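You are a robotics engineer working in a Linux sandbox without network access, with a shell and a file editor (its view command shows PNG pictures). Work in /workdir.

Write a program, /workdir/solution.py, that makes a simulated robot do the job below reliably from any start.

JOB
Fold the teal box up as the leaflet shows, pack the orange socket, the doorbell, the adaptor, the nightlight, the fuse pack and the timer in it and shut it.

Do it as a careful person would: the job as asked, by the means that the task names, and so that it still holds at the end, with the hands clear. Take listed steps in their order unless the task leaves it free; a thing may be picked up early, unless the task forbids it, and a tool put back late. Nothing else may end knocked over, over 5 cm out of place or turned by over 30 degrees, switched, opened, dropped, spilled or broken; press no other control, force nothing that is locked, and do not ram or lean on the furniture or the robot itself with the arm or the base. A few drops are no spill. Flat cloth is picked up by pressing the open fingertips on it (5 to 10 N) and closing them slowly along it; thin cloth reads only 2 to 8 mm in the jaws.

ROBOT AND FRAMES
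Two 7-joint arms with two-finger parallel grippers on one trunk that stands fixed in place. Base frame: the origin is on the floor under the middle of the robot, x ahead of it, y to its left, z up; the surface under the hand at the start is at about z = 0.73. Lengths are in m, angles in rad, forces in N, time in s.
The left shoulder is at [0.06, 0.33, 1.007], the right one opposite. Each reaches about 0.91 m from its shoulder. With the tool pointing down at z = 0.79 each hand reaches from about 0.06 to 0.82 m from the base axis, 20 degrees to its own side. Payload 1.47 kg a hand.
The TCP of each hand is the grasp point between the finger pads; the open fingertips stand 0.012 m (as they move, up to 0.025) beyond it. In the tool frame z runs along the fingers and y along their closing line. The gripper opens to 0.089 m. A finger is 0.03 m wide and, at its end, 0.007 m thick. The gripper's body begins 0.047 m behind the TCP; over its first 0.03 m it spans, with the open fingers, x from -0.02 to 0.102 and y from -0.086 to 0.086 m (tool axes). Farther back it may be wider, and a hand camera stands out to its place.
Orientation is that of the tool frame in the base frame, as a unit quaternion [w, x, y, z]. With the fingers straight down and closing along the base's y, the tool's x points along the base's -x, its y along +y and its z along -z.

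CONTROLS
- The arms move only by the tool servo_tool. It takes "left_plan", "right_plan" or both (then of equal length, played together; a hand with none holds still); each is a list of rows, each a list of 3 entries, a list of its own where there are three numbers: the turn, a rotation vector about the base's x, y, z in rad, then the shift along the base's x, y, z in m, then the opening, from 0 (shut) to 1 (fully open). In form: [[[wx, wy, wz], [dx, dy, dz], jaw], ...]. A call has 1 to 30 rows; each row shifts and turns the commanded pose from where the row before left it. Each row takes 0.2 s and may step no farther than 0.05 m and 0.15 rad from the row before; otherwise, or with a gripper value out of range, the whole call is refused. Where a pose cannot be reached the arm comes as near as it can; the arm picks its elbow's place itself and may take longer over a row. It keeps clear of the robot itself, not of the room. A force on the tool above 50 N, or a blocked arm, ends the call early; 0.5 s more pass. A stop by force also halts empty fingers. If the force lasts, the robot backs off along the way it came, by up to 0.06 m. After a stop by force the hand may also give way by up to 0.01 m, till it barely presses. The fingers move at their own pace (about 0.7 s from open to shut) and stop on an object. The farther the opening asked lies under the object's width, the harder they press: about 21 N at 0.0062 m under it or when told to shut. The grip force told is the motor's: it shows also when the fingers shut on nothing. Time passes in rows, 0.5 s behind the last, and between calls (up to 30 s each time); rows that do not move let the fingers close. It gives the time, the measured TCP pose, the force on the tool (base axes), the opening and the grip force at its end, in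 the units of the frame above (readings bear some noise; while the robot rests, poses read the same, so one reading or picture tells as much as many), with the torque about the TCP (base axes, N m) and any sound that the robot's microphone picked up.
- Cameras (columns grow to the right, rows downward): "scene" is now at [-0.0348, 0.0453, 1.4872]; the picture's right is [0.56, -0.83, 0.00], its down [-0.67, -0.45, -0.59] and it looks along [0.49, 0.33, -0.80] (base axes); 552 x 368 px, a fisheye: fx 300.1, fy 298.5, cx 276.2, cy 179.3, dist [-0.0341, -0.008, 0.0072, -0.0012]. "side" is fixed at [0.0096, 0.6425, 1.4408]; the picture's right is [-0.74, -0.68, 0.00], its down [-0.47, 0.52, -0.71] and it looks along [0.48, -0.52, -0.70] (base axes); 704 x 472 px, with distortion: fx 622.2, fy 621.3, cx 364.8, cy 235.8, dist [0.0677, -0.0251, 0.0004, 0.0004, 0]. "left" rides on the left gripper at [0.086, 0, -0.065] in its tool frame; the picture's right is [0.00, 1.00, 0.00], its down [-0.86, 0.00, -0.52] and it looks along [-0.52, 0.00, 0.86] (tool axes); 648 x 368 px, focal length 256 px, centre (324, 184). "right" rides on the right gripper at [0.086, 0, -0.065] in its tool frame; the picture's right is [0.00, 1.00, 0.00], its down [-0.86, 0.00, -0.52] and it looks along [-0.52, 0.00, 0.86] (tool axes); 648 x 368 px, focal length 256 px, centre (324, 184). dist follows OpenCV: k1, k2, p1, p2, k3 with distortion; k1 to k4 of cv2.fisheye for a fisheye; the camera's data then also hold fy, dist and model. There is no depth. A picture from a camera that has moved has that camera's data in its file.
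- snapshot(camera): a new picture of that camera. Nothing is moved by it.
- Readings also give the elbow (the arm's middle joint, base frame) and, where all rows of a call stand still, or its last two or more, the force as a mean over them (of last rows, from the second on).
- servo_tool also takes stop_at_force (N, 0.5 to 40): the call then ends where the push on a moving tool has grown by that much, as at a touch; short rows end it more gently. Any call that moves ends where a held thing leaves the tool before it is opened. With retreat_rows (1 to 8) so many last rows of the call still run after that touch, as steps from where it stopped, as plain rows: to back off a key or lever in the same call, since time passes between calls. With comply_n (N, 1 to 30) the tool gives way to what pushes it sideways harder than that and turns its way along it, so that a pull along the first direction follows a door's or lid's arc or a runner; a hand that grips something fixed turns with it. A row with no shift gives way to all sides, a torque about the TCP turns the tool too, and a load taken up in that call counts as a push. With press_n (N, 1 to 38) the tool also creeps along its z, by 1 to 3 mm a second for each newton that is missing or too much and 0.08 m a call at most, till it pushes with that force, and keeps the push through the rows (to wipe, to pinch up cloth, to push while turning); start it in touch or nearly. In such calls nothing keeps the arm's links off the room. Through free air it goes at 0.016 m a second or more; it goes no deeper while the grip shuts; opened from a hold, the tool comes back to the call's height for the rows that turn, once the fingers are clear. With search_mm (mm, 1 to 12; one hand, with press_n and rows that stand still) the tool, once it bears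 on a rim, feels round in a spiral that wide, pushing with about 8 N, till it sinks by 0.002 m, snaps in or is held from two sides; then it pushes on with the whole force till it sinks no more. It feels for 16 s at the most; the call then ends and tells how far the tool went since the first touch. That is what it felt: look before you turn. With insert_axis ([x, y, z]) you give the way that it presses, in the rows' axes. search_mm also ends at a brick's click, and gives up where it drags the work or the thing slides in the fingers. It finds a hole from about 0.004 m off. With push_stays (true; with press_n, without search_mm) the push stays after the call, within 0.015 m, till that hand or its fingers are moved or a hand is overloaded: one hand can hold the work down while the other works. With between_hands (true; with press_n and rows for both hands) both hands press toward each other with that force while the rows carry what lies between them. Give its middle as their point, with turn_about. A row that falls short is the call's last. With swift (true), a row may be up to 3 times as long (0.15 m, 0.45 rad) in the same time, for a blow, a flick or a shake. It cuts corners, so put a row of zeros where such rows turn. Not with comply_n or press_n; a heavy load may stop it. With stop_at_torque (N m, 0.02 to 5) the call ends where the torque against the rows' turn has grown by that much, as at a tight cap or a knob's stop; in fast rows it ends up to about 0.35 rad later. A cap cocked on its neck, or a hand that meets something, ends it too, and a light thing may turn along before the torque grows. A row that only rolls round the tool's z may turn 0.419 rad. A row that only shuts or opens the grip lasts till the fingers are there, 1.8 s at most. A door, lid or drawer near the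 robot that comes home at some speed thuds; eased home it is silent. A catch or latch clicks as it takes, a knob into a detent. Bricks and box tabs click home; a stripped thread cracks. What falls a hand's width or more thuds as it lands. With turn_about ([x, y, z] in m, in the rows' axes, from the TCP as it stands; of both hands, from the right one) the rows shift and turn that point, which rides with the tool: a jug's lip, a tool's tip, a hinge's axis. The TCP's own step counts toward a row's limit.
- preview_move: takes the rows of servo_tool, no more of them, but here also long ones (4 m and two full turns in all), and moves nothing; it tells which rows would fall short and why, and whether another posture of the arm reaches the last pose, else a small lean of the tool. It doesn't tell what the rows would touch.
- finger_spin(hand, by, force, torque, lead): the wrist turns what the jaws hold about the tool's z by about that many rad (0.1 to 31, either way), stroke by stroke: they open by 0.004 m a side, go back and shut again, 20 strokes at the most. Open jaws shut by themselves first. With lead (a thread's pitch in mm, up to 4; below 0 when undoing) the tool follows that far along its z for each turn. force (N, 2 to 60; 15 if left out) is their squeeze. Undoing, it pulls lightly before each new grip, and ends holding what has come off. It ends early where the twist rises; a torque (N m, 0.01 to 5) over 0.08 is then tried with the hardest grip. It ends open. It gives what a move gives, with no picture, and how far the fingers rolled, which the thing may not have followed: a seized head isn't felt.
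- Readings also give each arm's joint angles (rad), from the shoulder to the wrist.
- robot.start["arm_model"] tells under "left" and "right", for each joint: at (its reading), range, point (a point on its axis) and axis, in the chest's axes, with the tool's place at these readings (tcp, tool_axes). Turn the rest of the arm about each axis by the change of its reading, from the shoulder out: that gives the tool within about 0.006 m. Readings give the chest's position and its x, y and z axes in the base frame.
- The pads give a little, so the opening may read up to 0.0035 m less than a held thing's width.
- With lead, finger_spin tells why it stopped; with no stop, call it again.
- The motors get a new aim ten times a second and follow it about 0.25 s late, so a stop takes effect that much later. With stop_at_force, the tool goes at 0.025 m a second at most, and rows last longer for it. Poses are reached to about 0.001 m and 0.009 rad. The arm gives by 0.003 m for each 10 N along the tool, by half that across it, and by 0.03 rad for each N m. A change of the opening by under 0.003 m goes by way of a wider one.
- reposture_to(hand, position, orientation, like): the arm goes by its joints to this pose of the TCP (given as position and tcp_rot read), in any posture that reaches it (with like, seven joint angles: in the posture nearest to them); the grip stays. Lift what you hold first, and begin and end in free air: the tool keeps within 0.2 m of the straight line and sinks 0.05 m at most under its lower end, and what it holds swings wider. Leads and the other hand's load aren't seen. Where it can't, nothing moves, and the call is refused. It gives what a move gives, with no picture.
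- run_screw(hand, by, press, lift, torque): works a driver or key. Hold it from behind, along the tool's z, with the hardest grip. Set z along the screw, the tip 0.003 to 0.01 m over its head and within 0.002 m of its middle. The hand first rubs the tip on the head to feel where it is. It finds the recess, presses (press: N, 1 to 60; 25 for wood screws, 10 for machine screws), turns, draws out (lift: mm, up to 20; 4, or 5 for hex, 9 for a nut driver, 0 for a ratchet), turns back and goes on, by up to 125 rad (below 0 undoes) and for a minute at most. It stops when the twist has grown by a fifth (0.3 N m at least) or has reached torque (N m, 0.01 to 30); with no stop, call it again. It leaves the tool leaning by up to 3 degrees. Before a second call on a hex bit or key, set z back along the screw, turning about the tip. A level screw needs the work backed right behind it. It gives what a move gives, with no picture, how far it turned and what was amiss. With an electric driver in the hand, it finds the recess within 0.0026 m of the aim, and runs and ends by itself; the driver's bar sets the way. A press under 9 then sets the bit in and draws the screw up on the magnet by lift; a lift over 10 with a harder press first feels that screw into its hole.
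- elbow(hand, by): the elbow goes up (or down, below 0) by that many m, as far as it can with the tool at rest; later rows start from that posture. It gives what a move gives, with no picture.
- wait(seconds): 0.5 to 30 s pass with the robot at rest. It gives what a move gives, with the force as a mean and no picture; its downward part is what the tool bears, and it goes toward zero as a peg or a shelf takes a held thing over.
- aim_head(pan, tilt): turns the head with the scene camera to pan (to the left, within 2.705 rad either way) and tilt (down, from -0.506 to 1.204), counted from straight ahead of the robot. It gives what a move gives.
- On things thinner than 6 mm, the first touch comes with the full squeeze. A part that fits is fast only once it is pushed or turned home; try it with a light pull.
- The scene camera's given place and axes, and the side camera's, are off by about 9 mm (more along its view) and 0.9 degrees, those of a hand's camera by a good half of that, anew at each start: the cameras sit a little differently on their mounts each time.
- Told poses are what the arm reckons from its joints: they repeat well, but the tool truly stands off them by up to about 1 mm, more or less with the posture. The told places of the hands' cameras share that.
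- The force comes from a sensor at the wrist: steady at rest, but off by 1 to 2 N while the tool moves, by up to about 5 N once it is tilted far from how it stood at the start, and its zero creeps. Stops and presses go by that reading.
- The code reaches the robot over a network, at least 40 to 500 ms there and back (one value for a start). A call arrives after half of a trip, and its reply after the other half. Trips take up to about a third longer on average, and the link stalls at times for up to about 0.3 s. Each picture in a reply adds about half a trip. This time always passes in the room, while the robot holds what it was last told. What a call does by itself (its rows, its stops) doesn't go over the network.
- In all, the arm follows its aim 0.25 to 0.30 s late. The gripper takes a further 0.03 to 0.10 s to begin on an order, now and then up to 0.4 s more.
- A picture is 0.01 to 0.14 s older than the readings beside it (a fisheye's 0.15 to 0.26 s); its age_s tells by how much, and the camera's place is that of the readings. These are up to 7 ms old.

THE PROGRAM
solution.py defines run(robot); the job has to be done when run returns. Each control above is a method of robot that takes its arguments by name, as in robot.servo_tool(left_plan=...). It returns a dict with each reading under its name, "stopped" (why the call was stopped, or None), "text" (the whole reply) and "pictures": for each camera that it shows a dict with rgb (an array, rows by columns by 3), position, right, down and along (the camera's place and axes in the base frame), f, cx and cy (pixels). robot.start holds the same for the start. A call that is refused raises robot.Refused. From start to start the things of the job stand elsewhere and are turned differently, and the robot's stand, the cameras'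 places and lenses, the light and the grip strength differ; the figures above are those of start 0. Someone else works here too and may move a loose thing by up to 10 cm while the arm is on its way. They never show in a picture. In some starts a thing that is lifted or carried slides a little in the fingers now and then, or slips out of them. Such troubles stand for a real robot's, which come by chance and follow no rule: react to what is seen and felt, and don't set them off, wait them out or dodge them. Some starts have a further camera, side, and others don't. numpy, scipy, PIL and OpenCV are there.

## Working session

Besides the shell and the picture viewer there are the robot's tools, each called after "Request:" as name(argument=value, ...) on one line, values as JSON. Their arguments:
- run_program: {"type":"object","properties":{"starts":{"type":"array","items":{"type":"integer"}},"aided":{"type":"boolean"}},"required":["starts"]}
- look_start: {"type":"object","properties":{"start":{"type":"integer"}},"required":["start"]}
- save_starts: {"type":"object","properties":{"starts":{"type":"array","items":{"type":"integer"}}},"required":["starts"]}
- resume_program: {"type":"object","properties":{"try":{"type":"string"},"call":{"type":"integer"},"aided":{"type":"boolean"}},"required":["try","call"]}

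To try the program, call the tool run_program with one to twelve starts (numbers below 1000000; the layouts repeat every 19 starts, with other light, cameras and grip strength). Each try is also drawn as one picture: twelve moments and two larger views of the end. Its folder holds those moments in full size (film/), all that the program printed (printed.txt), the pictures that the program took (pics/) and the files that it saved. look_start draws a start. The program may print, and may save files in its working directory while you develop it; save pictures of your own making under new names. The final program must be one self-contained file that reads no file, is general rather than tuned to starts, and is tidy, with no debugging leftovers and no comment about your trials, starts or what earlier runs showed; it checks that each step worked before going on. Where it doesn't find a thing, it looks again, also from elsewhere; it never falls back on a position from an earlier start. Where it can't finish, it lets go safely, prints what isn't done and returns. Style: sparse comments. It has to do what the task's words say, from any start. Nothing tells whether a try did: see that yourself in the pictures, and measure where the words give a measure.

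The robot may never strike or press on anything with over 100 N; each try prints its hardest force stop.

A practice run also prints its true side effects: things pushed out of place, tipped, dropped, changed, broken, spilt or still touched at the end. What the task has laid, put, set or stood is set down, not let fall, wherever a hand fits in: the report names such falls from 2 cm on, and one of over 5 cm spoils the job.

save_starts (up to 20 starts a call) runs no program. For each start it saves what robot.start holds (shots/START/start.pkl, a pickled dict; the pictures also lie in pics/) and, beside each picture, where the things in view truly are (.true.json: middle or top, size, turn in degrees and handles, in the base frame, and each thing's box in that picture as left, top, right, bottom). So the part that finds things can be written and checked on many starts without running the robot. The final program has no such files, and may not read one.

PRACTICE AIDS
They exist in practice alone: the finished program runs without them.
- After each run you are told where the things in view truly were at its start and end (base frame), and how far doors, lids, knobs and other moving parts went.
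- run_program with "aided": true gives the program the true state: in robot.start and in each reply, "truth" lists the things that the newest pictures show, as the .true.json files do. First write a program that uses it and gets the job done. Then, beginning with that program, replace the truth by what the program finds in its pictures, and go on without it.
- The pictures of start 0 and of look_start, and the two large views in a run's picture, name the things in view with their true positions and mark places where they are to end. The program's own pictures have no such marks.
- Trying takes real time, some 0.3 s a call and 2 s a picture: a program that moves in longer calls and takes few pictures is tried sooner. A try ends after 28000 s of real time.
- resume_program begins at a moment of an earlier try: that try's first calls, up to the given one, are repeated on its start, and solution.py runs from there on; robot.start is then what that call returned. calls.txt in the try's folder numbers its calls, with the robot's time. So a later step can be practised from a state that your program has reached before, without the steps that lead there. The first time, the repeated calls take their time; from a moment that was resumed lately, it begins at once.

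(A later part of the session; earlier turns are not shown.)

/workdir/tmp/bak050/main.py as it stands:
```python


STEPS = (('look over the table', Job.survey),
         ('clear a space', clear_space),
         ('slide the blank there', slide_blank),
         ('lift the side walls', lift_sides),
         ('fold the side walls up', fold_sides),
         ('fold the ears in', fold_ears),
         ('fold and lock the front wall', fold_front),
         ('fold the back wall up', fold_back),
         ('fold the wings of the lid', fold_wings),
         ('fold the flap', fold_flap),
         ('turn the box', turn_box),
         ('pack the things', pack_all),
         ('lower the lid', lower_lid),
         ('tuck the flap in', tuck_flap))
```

```bash
cd /workdir && ls dev runs/058 && wc -l dev/*.py && cat dev/mk dev/lg
```

```text
dev:
L
cam.py
core.py
dbg.py
e1.py
e2.py
ed.py
fold.py
ghost.py
items.py
lg
lib0.py
lid.py
lid_old.py
main.py
mk
s1.py
see.py
show.py
table.py
things.py
v.py
work.pyls: cannot access 'runs/058': No such file or directory
```

```bash
cd /workdir && cat dev/core.py dev/main.py
```

```text
import re
from collections import namedtuple
from contextlib import suppress
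from functools import cached_property, partial

import cv2
import numpy as np
from scipy.optimize import least_squares
from scipy.spatial import KDTree
from scipy.spatial.transform import Rotation

HANDS = ('left', 'right')
SIDE = {'left': 1, 'right': -1}
FULL_GAP = 88.8
TABLE = 0.73
CARD, UPPER_LAYER = 3, 24

Pose = namedtuple('Pose', 'p axes gap')


class Failed(Exception):
    pass


class Slipped(Failed):
    pass


def sin(a):
    return np.sin(np.radians(a))


def cos(a):
    return np.cos(np.radians(a))


def turn(x=0., y=0., z=0.):
    return Rotation.from_rotvec(np.radians([x, y, z])).as_matrix()


def aim(az, lean_x=0., lean_y=0.):
    """Axes of a hand that points down, its camera at azimuth az, its wrist leaning along x and y."""
    return turn(-lean_y, lean_x) @ turn(z=az) @ np.diag([1., -1., -1.])


def tip_depth(gap):
    """How far the fingertips stand beyond the TCP, in mm."""
    return np.sqrt(55 ** 2 - (gap / 2 - 8.9) ** 2) - 30


class Frame:
    """A frame whose own coordinates are in mm."""

    def __init__(self, origin, axes):
        self.origin, self.axes = np.array(origin, float), axes

    @classmethod
    def on_table(cls, x, y, yaw):
        return cls((x, y, TABLE), turn(z=yaw))

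    @property
    def yaw(self):
        return np.degrees(np.arctan2(self.axes[1, 0], self.axes[0, 0]))

    def point(self, p):
        return self.origin + np.asarray(p, float) @ self.axes.T / 1000

    def local(self, p):
        return (np.asarray(p) - self.origin) @ self.axes * 1000

    def sub(self, p, axes=np.eye(3)):
        return Frame(self.point(p), self.axes @ axes)

    def carried(self, old, new):
        """This frame after it has ridden with another from `old` to `new`."""
        return new.sub(old.local(self.origin), old.axes.T @ self.axes)

    def swung(self, p, axes):
        """This frame, turned about its point p."""
        return self.sub(p, axes).sub(-np.asarray(p, float))

    def pose(self, p, axes, gap=0., at=(0, 0, 0), grip=False):
        """The pose that has the point `at` of the hand, counted from the middle of its fingertips, at p."""
        axes = self.axes @ axes
        off = np.array([at[0], at[1], at[2] + tip_depth(gap)]) / 1000
        return Pose(self.point(p) - axes @ off, axes, 0. if grip else gap)


def raised(pose, by):
    return pose._replace(p=pose.p + (0, 0, by / 1000))


def drawn_back(pose, by):
    return pose._replace(p=pose.p - pose.axes[:, 2] * by / 1000)


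def wrist_of(hand, pose):
    """The wrist's place, counted from the shoulder."""
    return pose.p - 0.247 * pose.axes[:, 2] - (0.06, 0.33 * SIDE[hand], 1.007)


def within_reach(hand, pose):
    wrist = wrist_of(hand, pose)
    axial, radial = wrist @ pose.axes[:, 2], np.linalg.norm(np.cross(wrist, pose.axes[:, 2]))
    twist = angles_of(hand, pose)[0] - np.degrees(np.arctan2(wrist[1], wrist[0]))
    return np.hypot(axial, radial - 0.076) < 0.63 and np.linalg.norm(wrist) > 0.24 and abs(twist) < 150


def clearance(pose, points):
    """Roughly how far the nearest of the points is from the hand, in mm."""
    x, y, z = Frame(pose.p, pose.axes).local(points).T
    behind = tip_depth(pose.gap) - z
    finger = pose.gap / 2 + 7 + 0.44 * np.maximum(behind, 0)
    parts = ((0, 16, finger, 0, 71), (0, 30, 60 + pose.gap / 3, 66, 130), (55, 52, 40, 68, 120), (0, 50, 50, 120, 320))
    return min(np.maximum.reduce([abs(x - middle) - deep, abs(y) - wide, start - behind, behind - end]).min()
               for middle, deep, wide, start, end in parts)


def angles_of(hand, pose, twist=0.):
    """Inverse of aim, with the azimuth on the turn that is nearest to this twist of the wrist."""
    up = -pose.axes[:, 2]
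    flat = np.hypot(up[0], up[1])
    lean = up[:2] / max(flat, 1e-9) * np.degrees(np.arctan2(flat, up[2]))
    x = turn(-lean[1], lean[0]).T @ pose.axes[:, 0]
    wrist = wrist_of(hand, pose)
    middle = np.degrees(np.arctan2(wrist[1], wrist[0])) + twist
    az = (np.degrees(np.arctan2(x[1], x[0])) - middle + 180) % 360 - 180 + middle
    return np.array([az, *lean])


class Arms:
    def __init__(self, robot):
        self.robot, self.state, self.clicks = robot, robot.start, 0
        self.at, self.held = {}, {}
        for hand in HANDS:
            self.at[hand] = self.measured(hand)

    def call(self, control, **arguments):
        try:
            reply = getattr(self.robot, control)(**arguments)
        except self.robot.Refused as refusal:
            raise Failed(f'a call was refused: {refusal}') from None
        self.clicks += ' '.join(re.findall(r'heard: (.*)', reply['text'])).count('click')
        if control != 'snapshot':
            self.state = reply
        return reply

    def measured(self, hand):
        w, x, y, z = self.state[hand + '_tcp_rot']
        gap = self.at[hand].gap if hand in self.at else min(self.gap(hand), FULL_GAP)
        return Pose(np.array(self.state[hand + '_position']), Rotation.from_quat([x, y, z, w]).as_matrix(), gap)

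    def gap(self, hand):
        return self.state[hand + '_finger_gap'] * 1000

    def force(self, hand):
        return np.array(self.state[hand + '_ft_force'])

    def shifted(self, hand, by=(0, 0, 0), gap=None):
        now = self.at[hand]
        return Pose(now.p + np.asarray(by) / 1000, now.axes, now.gap if gap is None else gap)

    def spread(self, ways, step):
        """The poses of each row. Ways of equal length keep in step."""
        legs = {}
        for hand, way in ways.items():
            way = [way] if isinstance(way, Pose) else list(way)
            ends = [self.at[hand]] + way
            twist = SIDE[hand] * np.degrees(self.state[hand + '_joint angles'][6]) / 2
            turns = [angles_of(hand, self.at[hand], twist)] + [angles_of(hand, pose) for pose in way]
            legs[hand] = [(a.p, b.p, s, t, b.gap) for a, b, s, t in zip(ends, ends[1:], turns, turns[1:])]
        counts = {hand: [int(np.ceil(max(1, np.linalg.norm(q - p) * 1000 / step,
                                         (abs(t[0] - s[0]) + np.linalg.norm((t - s)[1:])) / 8.1) - 1e-6))
                         for p, q, s, t, _ in leg] for hand, leg in legs.items()}
        if len({len(c) for c in counts.values()}) == 1:
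            counts = dict.fromkeys(counts, np.max(list(counts.values()), axis=0))
        return {hand: [Pose(p + (q - p) * k / n, aim(*(s + (t - s) * k / n)), gap)
                       for (p, q, s, t, gap), n in zip(leg, counts[hand]) for k in range(1, n + 1)]
                for hand, leg in legs.items()}

    def rows(self, hand, poses):
        return [[Rotation.from_matrix(b.axes @ a.axes.T).as_rotvec().tolist(), (b.p - a.p).tolist(),
                 float(np.clip(b.gap / FULL_GAP, 0, 1))] for a, b in zip([self.at[hand]] + poses, poses)]

    def raise_elbow(self, hand):
        """Rolling a hand drags its elbow aside, till in the end a joint runs out."""
        _, pitch, swivel = np.degrees(self.state[hand + '_joint angles'][:3])
        if abs(swivel) > 20 and abs(pitch) > 8:
            self.call('elbow', hand=hand, by=0.3)

    def swing(self, hand, pose, like):
        """Goes by the joints to a posture like this one, on ways where rows would flip the wrist over."""
        turned = np.roll(Rotation.from_matrix(pose.axes).as_quat(), 1)
        with suppress(Failed):
            self.call('reposture_to', hand=hand, position=pose.p.tolist(), orientation=turned.tolist(),
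                      like=np.radians(like).tolist())
        self.at[hand] = self.measured(hand)

    def move(self, step=40., rest=1, in_air=False, **options):
        """Follows the ways given as left= and right=. Tells whether a touch ended the move."""
        ways = {hand: options.pop(hand) for hand in HANDS if hand in options}
        todo = self.spread(ways, step)
        length = max(map(len, todo.values())) + rest
        todo = {hand: poses + poses[-1:] * (length - len(poses)) for hand, poses in todo.items()}
        hitches, count = 0, 15 if in_air else 30
        while any(todo.values()):
            self.call('servo_tool', **{hand + '_plan': self.rows(hand, poses[:count]) for hand, poses in todo.items()},
                      **options)
            text, stopped = self.state['text'], self.state['stopped']
            row = re.search(r'stopped in row (\d+)', text)
            done = int(row.group(1)) if stopped and row else count
            for hand, poses in todo.items():
                self.at[hand] = poses[:done][-1]
                if stopped or hand + ' hand out of reach' in text:
                    self.at[hand] = self.measured(hand)
            self.mind_holds()
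            if stopped and 'held thing' in text and hitches < 12:
                hitches += 1
                todo = self.spread({hand: poses[max(done - 2, 0):] or poses[-1:] for hand, poses in todo.items()}, 48)
                length = max(map(len, todo.values()))
                todo = {hand: poses + poses[-1:] * (length - len(poses)) for hand, poses in todo.items()}
                continue
            if stopped and 'stop_at_force' in options and 'as much as was asked' in text:
                return True
            if stopped:
                raise Failed('a move was stopped: ' + str(stopped))
            for hand, poses in todo.items():
                if np.linalg.norm(self.at[hand].p - poses[:count][-1].p) > 0.004:
                    raise Failed(f'the {hand} hand cannot reach its place')
            todo = {hand: poses[count:] for hand, poses in todo.items()}
            for hand in todo if in_air else ():
                self.raise_elbow(hand)
        return False

    def grasps(self, hand, least, most):
        """Whether the shut jaws hold something of such a width. If so, notes that and where it was taken."""
        if least < self.gap(hand) < most:
            self.held[hand] = self.at[hand]._replace(gap=self.gap(hand))
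        return hand in self.held

    def mind_holds(self):
        for hand, taken in list(self.held.items()):
            if self.at[hand].gap or self.gap(hand) < taken.gap / 2:
                del self.held[hand]
                if not self.at[hand].gap:
                    raise Slipped(f'the {hand} hand has lost its hold')

    def both(self, way, **options):
        """Moves both hands; `way` gives each its way from its side, 1 for the left and -1 for the right."""
        return self.move(left=way(1), right=way(-1), **options)

    def travel(self, **ways):
        """A move through free air, after which the hands' places are reckoned anew."""
        self.move(rest=2, in_air=True, **ways)
        self.at.update({hand: self.measured(hand) for hand in ways})

    def lifted(self, hand, height):
        """The pose straight above the present one with the TCP at least that high over the table."""
        return raised(self.at[hand], max(0, height - (self.at[hand].p[2] - TABLE) * 1000))

    def jaws(self, rest=2, **gaps):
        self.move(rest=rest, **{hand: self.shifted(hand, gap=gap) for hand, gap in gaps.items()})

    def wait(self, seconds):
        self.call('wait', seconds=seconds)


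STEPS = (('look over the table', Job.survey, Job.surveyed),
         ('clear a space', clear_space, space_cleared),
         ('slide the blank there', slide_blank, blank_placed),
         ('lift the side walls', lift_sides, partial(sides_stand, usual=18, least=11)),
         ('fold the side walls up', fold_sides, partial(sides_stand, usual=81, least=68)),
         *((f'fold the {end} ear on the {side} side in', partial(fold_ear, su=su, sv=sv), partial(ear_in, su=su, sv=sv))
           for end, sv in (('front', 1), ('back', -1)) for side, su in (('far', 1), ('near', -1))),
         ('fold and lock the front wall', fold_front, front_locked),
         ('fold the back wall up', fold_back, back_up),
         ('fold the wings of the lid', fold_wings, wings_in),
         ('fold the flap', fold_flap, flap_in),
         ('turn the box', turn_box, box_turned),
         ('pack the things', pack_all, all_packed),
         ('lower the lid', lower_lid, partial(lid_beyond, least=135)),
         ('tuck the flap in', tuck_flap, partial(lid_beyond, least=174)))


def carry_out(job, name, act, check):
    for attempt in range(4):
        try:
            act(job)
        except Failed as trouble:
            print(f'Trouble while trying to {name}: {trouble}')
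            job.let_go()
        if check(job):
            return
    raise Failed(f'four attempts to {name} have failed')


def run(robot):
    job = Job(robot)
    for done, step in enumerate(STEPS):
        try:
            carry_out(job, *step)
        except Failed as trouble:
            job.let_go()
            print(f'Stopped: {trouble}. Not done: ' + ', '.join(name for name, *_ in STEPS[done:]))
            return
    print('The box is folded, packed and shut.')
```

```bash
cd /workdir && ls; ls runs | tail -20; cat dev/mk dev/lg; wc -l dev/{core,see,things,table,work,items,fold,main,dbg}.py
```

```text
__pycache__
dev
log.txt
pics
runs
shots
solution.py
start0
tmp
057_start1
057_start13
057_start16
057_start17
057_start3
057_start5
057_start7
057_start9
058_start76
058_start78
058_start80
058_start81
058_start83
058_start84
058_start85
058_start86
058_start88
058_start89
058_start91
058_start93
#!/usr/bin/env python3
"""mk [from=RUN:STEP] [until=N] [trust=0|1] [peek=0|1] [tries=N]"""
import sys,glob,base64,zlib,pickle,os
os.chdir('/workdir')
o=dict(a.split('=') for a in sys.argv[1:]); state=''
if 'from' in o:
    r,k=o['from'].split(':'); d=glob.glob(f'runs/{r}*')[0] if not os.path.isdir('runs/'+r) else 'runs/'+r
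    raw=open(f'{d}/state{k}.pkl','rb').read(); state=base64.b64encode(zlib.compress(raw)).decode(); print(d,'call',pickle.loads(raw)['calls'])
src=f"TEST_TUMBLE={o.get('tumble',0)}\nDROPS={o.get('drops',0)}\n"+''.join(open(f'dev/{n}.py').read() for n in 'core see things table work items fold main dbg'.split())
src+=f"STATE={state!r}\nUNTIL={o.get('until',99)}\nTRUST={o.get('trust',0)}\nPEEK={o.get('peek',0)}\nTRIES={o.get('tries',2)}\n"
open('solution.py','w').write(src); compile(src,'solution.py','exec')
#!/bin/bash
# lg RUN [pattern]
for d in runs/$1*; do echo "## $d"; grep -E "${2:-FAILED|NOT DONE|LOST|MOVED|False|PRINT|END|Error}" $d/log.txt | sed 's/ J\[[^]]*\]//g' | cut -c1-${W:-200}; done
  265 dev/core.py
  275 dev/see.py
  141 dev/things.py
   39 dev/table.py
  206 dev/work.py
  320 dev/items.py
  405 dev/fold.py
   41 dev/main.py
  162 dev/dbg.py
 1854 total
```

```bash
cd /workdir && cat dev/fold.py
```

```text
HAND = {1: 'left', -1: 'right'}
SIDES, WINGS = [('side', 1), ('side', -1)], [('wing', 1), ('wing', -1)]
EARS = [('ear', su, sv) for sv in (1, -1) for su in (1, -1)]


def facing(s, outward=0, lean=30):
    """Axes of the hand on side s, leaning away from the other hand, with its camera toward it."""
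    return aim(-90 * s, outward * s, lean * s)


def look_down(job, scans, *states):
    return job.look({hand: job.box.pose((0, 125 * s, 105), facing(s, lean=38), FULL_GAP) for s, hand in HAND.items()},
                    scans, SIDES + EARS, states)


def slide_blank(job):
    """Holds the blank between fingers at both its ends and slides it."""
    def stop(box, s, out, z=None):
        v = (176.5 if s > 0 else 301.6) + 16 + out
        return box.pose((0, s * v, levels[s] if z is None else z), facing(s, lean=0), 36)
    box, goal, levels = job.box, folding_place(job.table), {}
    job.travel(**{hand: [job.lifted(hand, 150), stop(box, s, -35, 130), stop(box, s, -35, 15)] for s, hand in HAND.items()})
    for s, hand in HAND.items():
        job.move(**{hand: stop(box, s, -35, -6)}, stop_at_force=3)
        levels[s] = box.local(job.at[hand].p)[2] - tip_depth(36) - 2.6
    job.both(lambda s: [stop(box, s, -35, 12), stop(box, s, 7, 12), stop(box, s, 7), stop(box, s, -2)], step=12)
    count = int(max(np.linalg.norm(goal.origin - box.origin) / 0.01, abs(goal.yaw - box.yaw) / 2)) + 2
    way = [Frame(box.origin + k * (goal.origin - box.origin), turn(z=box.yaw + k * (goal.yaw - box.yaw)))
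           for k in np.linspace(0, 1, count)]
    job.both(lambda s: [stop(frame, s, -2) for frame in way] + [stop(goal, s, 7), stop(goal, s, 7, 20)], step=20)
    job.card = Card(goal)


def stands_at(job, goal):
    return np.linalg.norm(job.box.origin - goal.origin) < 0.014 and abs(job.box.yaw - goal.yaw) < 5


def blank_placed(job):
    look_down(job, {})
    return stands_at(job, folding_place(job.table))


def lift_sides(job):
    """Squeezes the blank between two pads, which then rise with the edges of the side walls."""
    def pad(s, u, z):
        return box.pose((u * s, 0, z), facing(s, 8, 35), 44.4, at=(-15, -22.2, -1.5))

    def height(s):
        return (job.measured(HAND[s]).p[2] - pad(s, 0, 0).p[2]) * 1000

    def squeeze():
        return (job.force('left') - job.force('right')) @ box.axes[:, 0] / 2
    box = job.box
    job.travel(**{hand: [pad(s, 147, 70), pad(s, 147, 12)] for s, hand in HAND.items()})
    for s, hand in HAND.items():
        job.move(**{hand: pad(s, 147, -8)}, stop_at_force=3)
    floor = {s: height(s) + 0.3 for s in HAND}
    job.both(lambda s: pad(s, 147, floor[s]))
    zero, u, sag, last = squeeze(), 140, {1: 0, -1: 0}, 0
    for force, z in ((0, 0), (6, 0), (10, 0), (14, 5), (19, 7), (21, 9), (20, 14), (17, 20), (13, 26), (9, 33)):
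        if force:
            u -= (force - squeeze() + zero) / 1.5 + np.sqrt(48.5 ** 2 - last ** 2) - np.sqrt(48.5 ** 2 - z ** 2)
        job.both(lambda s: pad(s, max(u, 112), floor[s] + z + sag[s]), step=10, rest=0)
        last = z
        for s in HAND if force else ():
            sag[s] += 0.9 * (floor[s] + z - height(s))
    job.both(lambda s: pad(s, 147, floor[s] + 20), step=10)


def fold_sides(job):
    def pad(s, angle, out=0, up=0):
        if angle <= 90:
            u, z = 89.9 + 48.5 * cos(angle) + 1.5 * sin(angle), 48.5 * sin(angle) - 8.5
        else:
            u, z = 91.5 + 38 * cos(angle) + 1.5 * sin(angle), 1.5 + 38 * sin(angle) - 1.5 * cos(angle)
        axes = facing(s, np.interp(angle, [0, 90, 160], [14, 10, 20]))
        return box.pose(((u + out) * s, 0, max(z, 5) + up), axes, 32, at=(-15, -16, -1.5))
    box = job.box
    job.travel(**{hand: [pad(s, 18, 10, 75), pad(s, 18, 10, 20)] for s, hand in HAND.items()})
    job.both(lambda s: [pad(s, 18, 9)] + [pad(s, angle) for angle in np.linspace(18, 140, 22)], rest=2)
    job.wait(30)
    job.both(lambda s: [pad(s, angle) for angle in range(140, 65, -8)] + [pad(s, 68, 5, 70)])


def sides_stand(job, usual, least):
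    """At the near side wall the right wrist stands nearly straight and may have flipped, so it is swung back."""
    job.move(left=job.lifted('left', 130), right=job.lifted('right', 130))
    job.swing('right', job.box.pose((0, -150, 130), facing(-1, lean=38)), (15, 0, 0, 145, 60, 42, -123))
    angles = look_down(job, dict.fromkeys(SIDES, range(0, usual + 30, 5)), dict.fromkeys(SIDES, usual))
    return min(angles[name] for name in SIDES) > least


def fold_ear(job, su, sv):
    """One hand holds the side wall while the other sweeps its ear inward, beyond square."""
    def holder(u, v, z, gap=40, **how):
        return box.pose((u * su, -v * sv, z), facing(-sv), gap, **how)

    def finger(u, v, z=28.7):
        return box.swung((u * su, v * sv, 48), turn(y=lean)).pose((u * su, v * sv, z), facing(sv))

    def sweep(angle):
        return finger(91.5 - 36 * sin(angle) + 1.5 * cos(angle) + 9 * np.tanh(4 * cos(angle)),
                      71 + 36 * cos(angle) + 1.5 * sin(angle) + 13 * np.tanh(2.5 * sin(angle)))
    box, folding, holding = job.box, HAND[sv], HAND[-sv]
    most = (150 if sv > 0 else 160) + 5 * (job.card.angles['ear', su, sv] > 45)
    lean = np.clip(200 * (0.29 - box.point((126 * su, 0, 0))[0]), 0, 12)
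    job.travel(**{holding: holder(93, 40, 100), folding: finger(126, 105, 100)})
    job.move(**{holding: [holder(93, 30, 50), holder(91.5, 30, 25)], folding: [finger(126, 105, 50), finger(126, 105)]},
             step=20)
    job.move(**{holding: holder(91.5, 30, 25, 3, grip=True)}, rest=3)
    job.move(**{folding: [sweep(angle) for angle in np.linspace(0, most, 20)]}, rest=2)
    if sv < 0:
        job.wait(15)
    job.move(**{folding: [sweep(angle) for angle in range(most, 60, -12)] + [finger(60, 115, 100)]})
    job.move(**{holding: [holder(91.5, 30, 25)] * 4 + [holder(91.5, 40, 100)]})


def ear_in(job, su, sv):
    """A front ear has to stay a little short of square, a back ear a little beyond."""
    name, (usual, least) = ('ear', su, sv), (77, 62) if sv > 0 else (96, 89)
    return look_down(job, {name: range(0, 121, 5)}, {name: usual})[name] > least


def side_grip(box, u, v, z, gap=3, **how):
    return box.pose((u, v, z), aim(-90, 0, -22), gap, **how)


def inner_tip(box, v, z, gap, lean=0, **how):
    """The left hand with the tip of the finger on the tray's side at this place."""
    return box.pose((0, v, z), aim(0, 0, lean), gap, at=(0, gap / 2, 0), **how)


def roll_front(job):
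    """Raises the front wall from below, rolls it over the ears and pinches the inner wall against it."""
    def knuckle(v, z, lean=30):
        return box.pose((0, v, z), aim(0, 0, lean), at=(0, 13, -13.3))

    def behind(angle):
        lean, share = np.interp(angle, [45, 100], [30, 10]), np.interp(angle, [45, 70], [0, 1])
        edge = knuckle(74.5 + 97 * cos(angle), 1.5 + 97 * sin(angle), lean)
        face = box.pose((0, 74.5 + 80 * cos(angle) + 1.5 * sin(angle), 1.5 + 80 * sin(angle) - 1.5 * cos(angle)),
                        aim(0, 0, lean), at=(0, 7, 0.7))
        return edge._replace(p=edge.p + share * (face.p - edge.p))
    box, job.clicks = job.box, 0
    holder, tip = partial(side_grip, box), partial(inner_tip, box)
    job.travel(right=[box.pose((60, -130, 130), aim(-90), 40), holder(93, -32, 120, 40)],
               left=[box.pose((0, 190, 130), aim(0)), knuckle(190, 80)])
    job.move(right=[holder(93, -22, 50, 40), holder(91.5, -22, 25, 40)], left=knuckle(190, 21), step=20)
    job.move(right=holder(91.5, -22, 25, grip=True), rest=3)
    job.grasps('right', 1.2, 6)
    job.move(right=holder(88.5, -22, 60, grip=True), step=15)
    job.move(left=behind(12), step=8)
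    job.move(left=[behind(angle) for angle in range(16, 45, 4)], right=holder(91.5, -22, 25, grip=True), step=8)
    job.held.clear()
    job.move(left=[behind(angle) for angle in range(50, 101, 5)])
    job.move(left=[tip(58, 78, 0, 8), tip(50, 72, 0, 6), tip(44, 65, 0, 3), tip(40, 58, 0), tip(39, 56, 0, -3)])
    job.move(left=[tip(39, 56, gap, -3) for gap in range(8, 57, 8)], rest=2)
    job.move(left=[tip(39, 51, 56), tip(39, 45, 56)])
    job.move(left=[tip(39, 43, 45), tip(40, 38, 41), tip(42, 32, 38)])
    job.move(left=[tip(45, 26, 35), tip(47, 20, 32), tip(48, 13, 32), tip(49, 7, 32)])
    job.move(left=[tip(52, 7.5, 26), tip(55, 8, 21, grip=True)], rest=4)
    for k in range(1, 5):
        job.move(left=tip(55 + 2 * k, 8 + k, 21 - 2 * k, grip=True), rest=3)
    if not 6 < job.gap('left') < 12:
        raise Failed('the inner wall does not close against the front wall')


def fold_front(job):
    """Light strokes down the double wall push its tabs into their slots, where they click."""
    def astride(z, gap):
        return inner_tip(job.box, 65.3, z, 9)._replace(gap=gap)
    if job.card.angles['top'] > 45 and job.card.angles['front'] > 80:
        take_front(job)
    else:
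        roll_front(job)
    for squeeze in (7.5, 7, 6):
        if job.clicks < 2:
            job.move(left=[astride(12, 18)] * 3 + [astride(22, 18), astride(22, 13), astride(22, squeeze)], step=8, rest=4)
            job.move(left=astride(8, squeeze), step=2, rest=3)
            job.jaws(left=18)
    job.jaws(left=40, right=40, rest=3)
    job.move(left=job.shifted('left', (0, 0, 60)), right=job.lifted('right', 145))


def front_locked(job):
    locked = {'front': 89.5, 'top': 82, 'inner': 97, **dict.fromkeys(SIDES + EARS[:2], 89)}
    poses = {hand: job.box.pose((0, v, 130), aim(90 * SIDE[hand]), FULL_GAP) for hand, v in zip(HANDS, (100, -130))}
    angles = job.look(poses, {'front': range(0, 96, 5)}, SIDES + EARS[2:], (locked, {'front': 45, 'top': 60, 'inner': 50}))
    return angles['front'] > 85 and angles['top'] > 70 and job.clicks > 0


def look_at_lid(job, scans, state, v=-170):
    return job.look({'left': job.box.pose((0, 80, 160), aim(90, 0, 20), FULL_GAP),
                     'right': job.box.pose((50, v, 250), aim(0), FULL_GAP)},
                    {'back': range(0, 71, 3), **scans}, ['lid'], (state,))


def tipped(box, angle):
    return box.swung((0, 76, 0), turn(x=-angle))


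def front_grip(box, gap=9, up=0, lean=0):
    """The left hand astride the front wall; it grips unless a gap is given."""
    return box.pose((lean * (1.3 + up / 52), 71.5, 16 + abs(lean) / 4 + up), aim(0, lean), gap, grip=gap == 9)


def take_front(job, lean=0):
    box = job.box
    job.travel(left=[job.lifted('left', 130), front_grip(box, 40, 100, lean), front_grip(box, 40, 45, lean)])
    job.move(left=[front_grip(box, gap, 0, lean) for gap in (40, 20, 9)], step=20, rest=3)
    if not job.grasps('left', 6, 13):
        raise Failed('the front wall was missed')


def leave_front(job, lean=0):
    job.move(left=[front_grip(job.box, 36, 0, lean)] * 4 + [front_grip(job.box, 36, 50, lean)], step=20, rest=0)


def fold_back(job):
    """Tips the tray till a finger fits under the flap, and with it swings the lid and the back wall up."""
    def knuckle(v, z):
        return box.pose((0, v, z), aim(0, 0, -45), at=(0, -13, -13.3))

    def behind(angle):
        along, across = np.array([0, -cos(angle), sin(angle)]), np.array([0, -sin(angle), -cos(angle)])
        hinge = (0, -74, 1.5) + 1.5 * across
        edge = knuckle(*(hinge + 212 * along)[1:])
        face = box.pose(hinge + np.interp(angle, [60, 90], [195, 165]) * along, aim(0, 0, -45), at=(0, -7, 0.7))
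        return edge._replace(p=edge.p + np.interp(angle, [45, 70], [0, 1]) * (face.p - edge.p))
    box = job.box
    job.travel(right=[box.pose((0, -250, 150), aim(0)), knuckle(-325, 80)])
    job.move(right=knuckle(-325, 28), step=20)
    take_front(job)
    job.move(left=[front_grip(tipped(box, angle)) for angle in (2, 4, 6, 8)])
    job.move(right=behind(7), step=12)
    job.move(left=[front_grip(tipped(box, angle)) for angle in (6, 4, 2, 0)], right=[behind(a) for a in range(10, 41, 5)])
    job.move(right=[behind(angle) for angle in range(45, 106, 5)])
    job.wait(30)
    job.move(right=[behind(angle) for angle in range(100, 39, -10)])
    job.move(right=[knuckle(-290, 130), knuckle(-330, 200)])
    leave_front(job)


def back_up(job):
    return look_at_lid(job, {'lid': range(-4, 41, 4)}, {'back': 44, 'lid': 7})['back'] > 30


def lid_frame(box, back, lid):
    """Origin in the lid's hinge, x along it, y out of the lid's inner face, z toward the flap."""
    return box.sub((0, -74 - 49 * cos(back), 1.5 + 49 * sin(back)), turn(x=90 - lid))


def flap_frame(lid, angle):
    return lid.sub((0, 0, 138), turn(x=-angle))


def wing_frame(lid, su, angle):
    return lid.swung((87 * su, 0, 0), turn(z=su * angle))


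def fold_wings(job):
    """Tips the tray till the lid stands upright, and rolls each wing inward in the jaws."""
    def held(angle, gap=3, out=0, behind=0):
        return wing_frame(lid, su, angle).pose((su * (112 + out), -behind, 96 + out / 3), aim(90 - 90 * su, 20 * su),
                                               gap, grip=gap == 3)
    box, angles = job.box, job.card.angles
    job.travel(right=box.pose((0, -330, 250), aim(0)))
    take_front(job)
    job.move(left=[front_grip(tipped(box, angle)) for angle in range(5, 41, 5)])
    for su in (su for su in (1, -1) if angles['wing', su] < 35):
        x = min(0.40 - 0.04 * su, job.table.foot(np.array([-0.15, 0.1])).min() - (0.24 if su > 0 else 0.13))
        shown = tipped(Frame((x, -0.05, TABLE + 0.02), np.eye(3)), 40)
        lid, start = lid_frame(shown, angles['back'] + 2, angles['back'] + angles['lid'] + 2), angles['wing', su]
        job.move(left=front_grip(shown), step=15)
        job.travel(right=[held(0, 60, 0, 130), held(0, 60, 45, 80), held(start, 60, 45)])
        job.move(right=held(start, 60), step=25)
        job.move(right=[held(start, gap) for gap in (45, 30, 15, 3)], rest=3)
        job.move(right=[held(angle) for angle in np.linspace(start, 108, 17)], rest=2)
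        job.move(right=[held(angle) for angle in np.linspace(108, 55, 9)])
        job.move(right=[held(55, 20)] * 3 + [held(55, 20, 45), held(0, 20, 45), held(0, 20, 45, 80), held(0, 20, 0, 130)])
    job.travel(right=box.pose((0, -310, 230), aim(0)))
    job.move(left=[front_grip(tipped(box, angle)) for angle in range(40, -1, -5)], step=15)
    leave_front(job)


def wings_in(job):
    angles = look_at_lid(job, dict.fromkeys(WINGS, range(0, 91, 6)), dict.fromkeys(WINGS, 55))
    return min(angles[name] for name in WINGS) > 35


def fold_flap(job):
    def held(angle, gap=3, out=10):
        share = angle / 115
        lid = lid_frame(box, back - 11 * share, back + job.card.angles['lid'] - 5 * share)
        return flap_frame(lid, angle).pose((0, 0, out), aim(0), gap, grip=gap == 3)
    box, back, start = job.box, job.card.angles['back'], job.card.angles['flap']
    take_front(job, -30)
    job.travel(right=[box.pose((0, -330, 250), aim(0), 60), held(start, 60, 70)])
    job.move(right=held(start, 60), step=20)
    job.move(right=[held(start, gap) for gap in (45, 30, 15, 3)], rest=3)
    job.move(right=[held(angle) for angle in np.linspace(start, 115, 20)], rest=5)
    job.move(right=[held(angle) for angle in np.linspace(115, 60, 10)])
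    job.move(right=[held(60, 40)] * 4 + [held(60, 40, 70), box.pose((0, -200, 260), aim(0), 40)], step=20)
    leave_front(job, -30)


def flap_in(job):
    return look_at_lid(job, {'flap': range(0, 91, 6)}, {'back': 39, 'flap': 60}, -260)['flap'] > 40


def turn_box(job):
    """Carries the box by its front wall to where that wall faces the robot."""
    box, goal = job.box, packing_place(job.table)
    job.travel(right=over(0.35, -0.44, 270, -90))
    take_front(job, -30)
    way = [Frame(box.origin + k * (goal.origin - box.origin) + (0, 0, 0.004), turn(z=box.yaw + k * (goal.yaw - box.yaw)))
           for k in np.linspace(0, 1, 16)]
    job.move(left=[front_grip(frame, lean=-30) for frame in way + [goal]], step=15)
    job.settle(Card(goal, job.card.angles))
    leave_front(job, -30)


def look_across(job, scans, states=()):
    return job.look({hand: job.box.pose((170 * s, 0, 180), aim(90 - 90 * s), FULL_GAP) for s, hand in HAND.items()},
                    scans, ['back', 'lid'], states)


def box_turned(job):
    look_across(job, {})
    return stands_at(job, packing_place(job.table))


def all_packed(job):
    look_across(job, {})
    return len(job.packed) == len(THINGS)


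def lower_lid(job):
    """Each hand pushes a wing beyond square and, with the lid's edge in its fork, leads it into the tray."""
    def fork(su, lid_angle, wing=99, off=0, up=0):
        lid = lid_frame(box, min(89, back + (lid_angle - first) * 0.8), lid_angle)
        axes = aim(90 - su * np.interp(lid_angle, [51, 110], [125, 120]), 18 * su,
                   np.interp(lid_angle, [51, 110, 160], [-23, 0, 8]))
        gap = np.interp(lid_angle, [51, 65, 80, 125, 145, 162], [39, 32, 30, 31, 38, 40])
        gap += np.interp(lid_angle - first, [0, 14], [12, 0]) + off / 2
        p = wing_frame(lid, su, wing).point((su * (87 + np.interp(lid_angle, [145, 162], [24, 14])), -1.5, 100))
        return box.pose(box.local(p) + (su * off, 0, up), axes, gap, at=(-16, -su * gap / 2, 0))
    if job.box.origin[0] < packing_place(job.table).origin[0] - 0.03:
        turn_box(job)
        look_across(job, {})
    box, back = job.box, job.card.angles['back']
    first = back + job.card.angles['lid']
    job.travel(**{hand: [fork(s, first, 55, 40, 110), fork(s, first, 55, 40)] for s, hand in HAND.items()})
    job.both(lambda s: [fork(s, first, wing) for wing in np.linspace(55, 99, 8)], step=8, rest=2)
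    job.both(lambda s: [fork(s, angle) for angle in np.linspace(first, 126, 21)[1:]], rest=2)
    if job.both(lambda s: [fork(s, angle) for angle in range(129, 163, 3)], stop_at_force=8):
        job.both(lambda s: [fork(s, angle) for angle in range(130, 79, -5)] + [fork(s, 80, 55), fork(s, 80, 55, 40)], step=15)
        raise Failed('a wing does not go into the tray')
    job.wait(20)
    job.both(lambda s: [fork(s, 162, off=6, up=up) for up in (0, 8, 16)] + [fork(s, 162, off=30, up=70)], step=8)


def lid_beyond(job, least):
    """Whether the lid has come round by more than that from lying flat; at 180 degrees it is shut."""
    states = [{'back': back, 'lid': lid, 'flap': flap, **dict.fromkeys(WINGS, wing)}
              for back, lid, flap, wing in ((45, 20, 61, 56), (90, 63, 61, 88), (88, 91, 88, 88))]
    angles = look_across(job, {'lid': range(0, 96, 5)}, states)
    return angles['back'] + angles['lid'] > least


def tuck_flap(job):
    """The right hand holds the lid ajar and backs the box, the left bends the flap in and presses the lid down."""
    def brace(ajar, off=0):
        top, foot = box.local(lid_frame(box, 90, 180 - ajar).point((0, -1.5, 68))), np.array([0, -76.5 - off, 28])
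        d = top - foot
        return box.pose((top + foot) / 2, aim(180, 0, -np.degrees(np.arctan2(d[2], d[1]))), min(np.linalg.norm(d), FULL_GAP))

    def tuck(ajar, angle, off=0):
        flap = flap_frame(lid_frame(box, 90, 180 - ajar), angle)
        axes = aim(90, 20, np.interp(angle, [60, 100], [35, 18]))
        return box.pose(box.local(flap.point((0, -1.5 - off, 19))), axes, at=(-16, 0, 0))

    def top(z, u=0):
        return box.pose((u, 48, z), aim(90))
    if job.card.angles['back'] + job.card.angles['lid'] < 135:
        lower_lid(job)
        if not lid_beyond(job, 135):
            raise Failed('the lid does not stay down')
    box = job.box
    above = brace(30, 6)
    job.travel(left=box.pose((40, 110, 190), aim(90, 20, 30)),
               right=[above._replace(p=above.p + (0, -0.05, 0.13)), raised(above, 50)])
    job.swing('left', job.at['left'], (112, -50, -57, 160, -73, 54, -57))
    job.move(right=[above, brace(27, 3), brace(24), brace(22)], step=8)
    job.move(left=[tuck(22, 60, 25)] + [tuck(22, angle) for angle in range(60, 113, 4)], step=15, rest=3)
    job.move(left=[tuck(ajar, 112) for ajar in range(20, 12, -2)], right=[brace(ajar) for ajar in range(20, 12, -2)], rest=2)
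    away = tuck(14, 112)._replace(p=tuck(14, 112).p + box.axes @ (0, 0.025, 0.008))
    job.move(left=[tuck(14, 100), tuck(14, 88), away], step=4)
    job.move(left=[raised(away, 50), top(100), top(84)])
    job.move(left=top(52), step=4, rest=3)
    job.wait(30)
    job.move(left=[top(57), top(120), top(140, 130)], step=12,
             right=[job.shifted('right', box.axes @ by) for by in ((0, -12, 12), (0, -30, 100), (-130, -30, 120))])
```

```bash
cd /workdir && cat dev/work.py dev/table.py
```

```text
def over(x, y, height, az):
    return Pose(np.array([x, y, TABLE + height / 1000]), aim(az), 0.)


class Job(Arms):
    """The arms, and what is known of the cameras, the table, the box and the things."""

    def __init__(self, robot):
        super().__init__(robot)
        self.mounts = {hand: np.zeros(6) for hand in HANDS}
        self.card = self.table = None
        self.things, self.places, self.fallen, self.packed = dict(THINGS), {}, set(), []

    @property
    def box(self):
        return self.card.box

    def view(self, hand):
        return View(hand, self.call('snapshot', camera=hand)['pictures'][hand], self.mounts[hand])

    def travel(self, **ways):
        """Bends the ways round the leaflet."""
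        def drawn_in(pose):
            while clearance(pose, self.table.leaflet) < 3:
                pose = pose._replace(p=pose.p - (0.004, 0, 0))
            return pose
        hand_full = any(hand in self.held for hand in ways)
        if self.table:
            ways = {hand: [drawn_in(pose) for pose in way[:-1]] + way[-1:]
                    for hand, way in self.spread(ways, 22 if hand_full else 36).items()}
        super().travel(**ways)

    def views_from(self, **ways):
        self.travel(**ways)
        return [self.view(hand) for hand in ways]

    def survey(self):
        """Finds the blank, calibrates the cameras on it, and finds the table's bounds and the things."""
        views = self.views_from(left=over(0.40, 0.22, 270, -170), right=over(0.40, -0.17, 270, 179))
        views += self.views_from(left=over(0.50, 0.22, 290, 0), right=over(0.50, -0.17, 290, 0))
        for attempt in range(3):
            card = Card(Frame.on_table(0.45, -0.1, 0)).searched(views, 170, 180).searched(views, 24, 6)
            x, y = np.clip(card.box.origin[:2] - (0.03, 0), (0.36, -0.22), (0.48, 0.05))
            views += self.views_from(left=over(x, y + 0.12, 170 + 30 * attempt, 80),
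                                     right=over(x, y - 0.2, 170 + 30 * attempt, -80))
            self.card = card.fitted(views, mounts=self.mounts, reaches=(14, 8, 4, 2))
            seen, expected = self.card.support(views)
            if seen > 0.6 * expected > 300:
                break
        else:
            raise Failed('the flat box was not found')
        views += self.views_from(**{hand: Frame.on_table(x, y, 0).pose((0, 125 * s, 115), aim(-90 * s, 0, 38 * s))
                                    for hand, s in SIDE.items()})
        self.card = self.card.fitted(views, mounts=self.mounts, reaches=(4, 3, 2))
        self.table = Table(views, self.card)
        for name in THINGS:
            if not self.spot(name, views):
                self.search(name)

    def surveyed(self):
        return len(self.places) == len(THINGS)

    def in_tray(self, point):
        u, v, _ = self.box.local(point)
        return self.card.angles['front'] > 45 and abs(u) < 90 and abs(v) < 72

    def way_to(self, pose, height):
        """A way for the left hand, at least that high. It enters and leaves the tray clear of the lid."""
        def gate(like, level):
            return like._replace(p=np.append(self.box.point((185, 20, 0))[:2], level.p[2]))
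        inside = self.in_tray(self.at['left'].p)
        start = self.lifted('left', max(height, 100 * inside))
        if inside == self.in_tray(pose.p):
            return [start, pose]
        return [start, gate(start, start), pose] if inside else [start, gate(pose, start), gate(pose, pose), pose]

    def room_around(self, name, points):
        """How far each point is from the nearest of the other things, seen from above."""
        return np.min([self.things[other].beside(frame, points) for other, frame in self.places.items() if other != name], 0)

    def sighting(self, name, thing, view, allowed):
        """A thing may lie on the card or on others; in the tray it is partly hidden by the walls."""
        merit, frame = thing.find(view, allowed)
        inside = frame and self.in_tray(frame.origin)
        if not (inside or frame and name in self.fallen):
            return merit, frame
        back, found = view.eye.origin - frame.point((0, 0, thing.height)), [(0., None)]
        for level in (CARD * inside, UPPER_LAYER):
            merit, place = thing.near(view, frame.origin + back / back[2] * level / 1000)
            if place:
                borne = self.room_around(name, place.origin) < 5
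                found.append((merit + 0.15 * inside - 0.15 * (borne != (level > CARD)), place))
        return likeliest(found)

    def on_table(self, points):
        x, y = points[..., 0], points[..., 1]
        return (x > self.table.edge - 0.03) & ((x < self.table.foot(y)) | (y > self.table.leaflet[0, 1] - 0.05))

    def unclaimed(self, name, view, points):
        """Whether no other thing of the same tint shows at these points."""
        eye, free = view.eye.origin, np.ones(points.shape[:-1], bool)
        for other, frame in self.places.items():
            thing = self.things[other]
            for z in (0, 0.5, 1) if other != name and thing.tint == THINGS[name].tint else ():
                level = frame.origin[2] + z * thing.height / 1000
                met = eye + (points - eye) * (level - eye[2]) / (points[..., 2:] - eye[2])
                free &= thing.beside(frame, met) > 2
        return free

    def spot(self, name, views, close=False):
        """Looks for the thing in these views, if `close` only around its last place, and notes where it is."""
        def allowed(points):
            return self.on_table(points) & (not close or np.linalg.norm(points - last.origin, axis=-1) < 0.15)

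        def alone(points):
            return allowed(points) & self.unclaimed(name, views[0], points)
        last, fallen, thing = self.places.get(name), name in self.fallen, THINGS[name]
        merit, frame = likeliest(self.sighting(name, thing, view, allowed) for view in views)
        if fallen and close and merit < 0.83:
            plain = self.sighting(name, thing.face_down(), views[0], alone)
            if plain[0] > merit and alone(plain[1].point([(0, 0, thing.height)])).all():
                thing, (merit, frame) = thing.face_down(), plain
        if merit > 0.6 and last and self.things[name].flat and np.linalg.norm(frame.origin - last.origin) < 0.008:
            merit += 0.2 * (abs(cos(frame.yaw - last.yaw)) > cos(8))
        if merit < 0.83:
            blot = fallen and close and thing.blot(views[0], last.origin, alone)
            if not blot:
                return False
            thing, frame = blot
        self.things[name], self.places[name] = thing, frame
        return True

    def search(self, name):
        for x, y, height, az in ((0.45, 0.3, 220, -140), (0.45, 0.1, 250, -170), (0.5, 0.3, 250, 0), (0.45, 0.4, 200, 80),
                                 (0.42, 0.1, 250, -90), (0.6, 0.35, 320, 0), (0.56, 0.1, 320, -60), (0.38, 0.05, 220, 80)):
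            if self.spot(name, self.views_from(left=[self.lifted('left', height), over(x, y, height, az)])):
                return
        raise Failed(f'the {name} was not found')

    def look_again(self, name):
        """Looks down on the thing's last place from several sides, and then everywhere."""
        x, y, _ = self.places[name].origin
        self.move(left=self.lifted('left', 100), step=15, rest=0)
        az = angles_of('left', self.at['left'])[0]
        for turned in (0, 70, 140)[:1 + 2 * (name in self.fallen)]:
            pose = over(x, y, 150, az - np.copysign(turned, az + 20))._replace(gap=FULL_GAP)
            if within_reach('left', pose) and self.spot(name, self.views_from(left=pose), close=True):
                return
        self.search(name)

    def settle(self, card):
        self.places.update({name: self.places[name].carried(self.box, card.box) for name in self.packed})
        self.card = card

    def measure(self, scans, loose=(), states=(), views=None):
        """Fits the box to pictures from both hands, as it last was and in each of the `states`, and keeps the best.
        `scans` gives the angles that some panels may stand at; the `loose` ones may have moved a little."""
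        def best(cards):
            return max(cards, key=lambda card: card.merit(views))
        views = views or [self.view(hand) for hand in HANDS]
        guesses = [self.card.bent(state) for state in states] + [self.card]
        for span, swing in ((0, 0), (24, 6), (120, 60)):
            found = [card.searched(views, span, swing).searched(views, 16, 4) if span else card for card in guesses]
            box = best(card.fitted(views, reaches=(10, 5)) for card in found).box
            card = best(Card(box, card.angles).refined(views, scans, loose) for card in guesses)
            seen, expected = card.support(views)
            if seen > 0.6 * expected > 30:
                self.settle(card)
                return card.angles
        raise Failed('the box was lost from sight')

    def look(self, poses, scans, loose=(), states=()):
        """Takes the hands up and apart to these poses, and measures the box from there, or else from higher up."""
        def measured_from(up):
            ways = {}
            for hand, pose in poses.items():
                above, pose = self.lifted(hand, 130), raised(pose, up)
                ways[hand] = [above, above._replace(p=np.append(pose.p[:2], max(pose.p[2], above.p[2]))), pose]
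            self.travel(**ways)
            return self.measure(scans, loose, states)
        for up in (0, 60):
            with suppress(Failed):
                return measured_from(up)
        return measured_from(120)

    def put_back(self, hand):
        """Lets go of what the hand holds where it was taken."""
        taken = self.held[hand]
        pose, is_card = taken._replace(gap=0.), taken.gap < 15
        if not is_card:
            self.travel(left=self.way_to(raised(pose, 65), 70))
        self.move(**{hand: pose}, stop_at_force=15 if is_card else 5)
        self.jaws(**{hand: taken.gap + 6})

    def let_go(self):
        """Sets down what is held, and takes the hands up."""
        for hand in HANDS[::-1]:
            with suppress(Failed):
                if hand in self.held:
                    self.put_back(hand)
            with suppress(Failed):
                self.jaws(**{hand: min(self.gap(hand) + 8, FULL_GAP)})
                self.move(**{hand: drawn_back(self.at[hand], 45)}, step=10)
                self.move(**{hand: self.lifted(hand, 180)}, step=20)


PLAN = np.mgrid[0.1:0.95:0.005, -0.55:0.6:0.005, 0:1].transpose(1, 2, 3, 0)[:, :, 0] + (0, 0, TABLE)


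class Table:
    """The bare table top on PLAN, its near edge, and the leaflet that stands at the back of it."""

    def __init__(self, views, card):
        votes = np.array([view.vote('wood', PLAN) * sample(view.clear, view.pixels(PLAN)) for view in views])
        covered = np.isfinite(card.hits(card.box.point((0, 0, 1e4)), PLAN.reshape(-1, 3))).reshape(PLAN.shape[:2])
        self.bare = cv2.morphologyEx(((votes.max(0) > 0) | covered).astype(np.uint8), cv2.MORPH_CLOSE, disc(3))
        x, y = PLAN[:, 0, 0], PLAN[0, :, 1]
        self.edge = np.median(x[cv2.morphologyEx(self.bare, cv2.MORPH_OPEN, disc(5)).argmax(0)][abs(y - 0.1) < 0.35])
        paper = (votes.min(0) < 0) & (self.bare == 0) & (x > self.edge + 0.2)[:, None]
        paper = cv2.morphologyEx(paper.astype(np.uint8), cv2.MORPH_OPEN, disc(13))
        foot = np.where(paper.any(0) & (y > -0.4), x[paper.argmax(0)] - 0.0025, np.inf)
        lines = [(at, slope) for at in np.arange(self.edge + 0.23, 0.93, 0.003) for slope in np.arange(-0.5, 0.5, 0.02)]
        on = max((abs(at + slope * y - foot) < 0.006 for at, slope in lines), key=np.sum)
        if on.sum() < 30:
            raise Failed('the leaflet was not found')
        on &= abs(y - np.median(y[on])) < 0.3
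        self.line = np.polyfit(y[on], foot[on], 1)
        left = y[np.flatnonzero(np.convolve(on, np.ones(9), 'same') > 6).max()] + 0.035
        across, up = np.mgrid[left:left - 0.47:-0.01, 0:0.28:0.01].reshape(2, -1)
        self.leaflet = np.stack([self.foot(across) + 0.42 * up, across, TABLE + up], 1)

    def foot(self, y):
        return np.polyval(self.line, y)


def folding_place(table):
    x = min(max(0.45, table.edge + 0.16), table.foot(np.array([0, 0.1])).min() - 0.205)
    return Frame.on_table(x, 0, 0)


def packing_place(table):
    x = min(0.38, table.foot(np.array([-0.17, 0.15])).min() - 0.235)
    return Frame.on_table(max(x, table.edge + 0.078), 0, 90)
```

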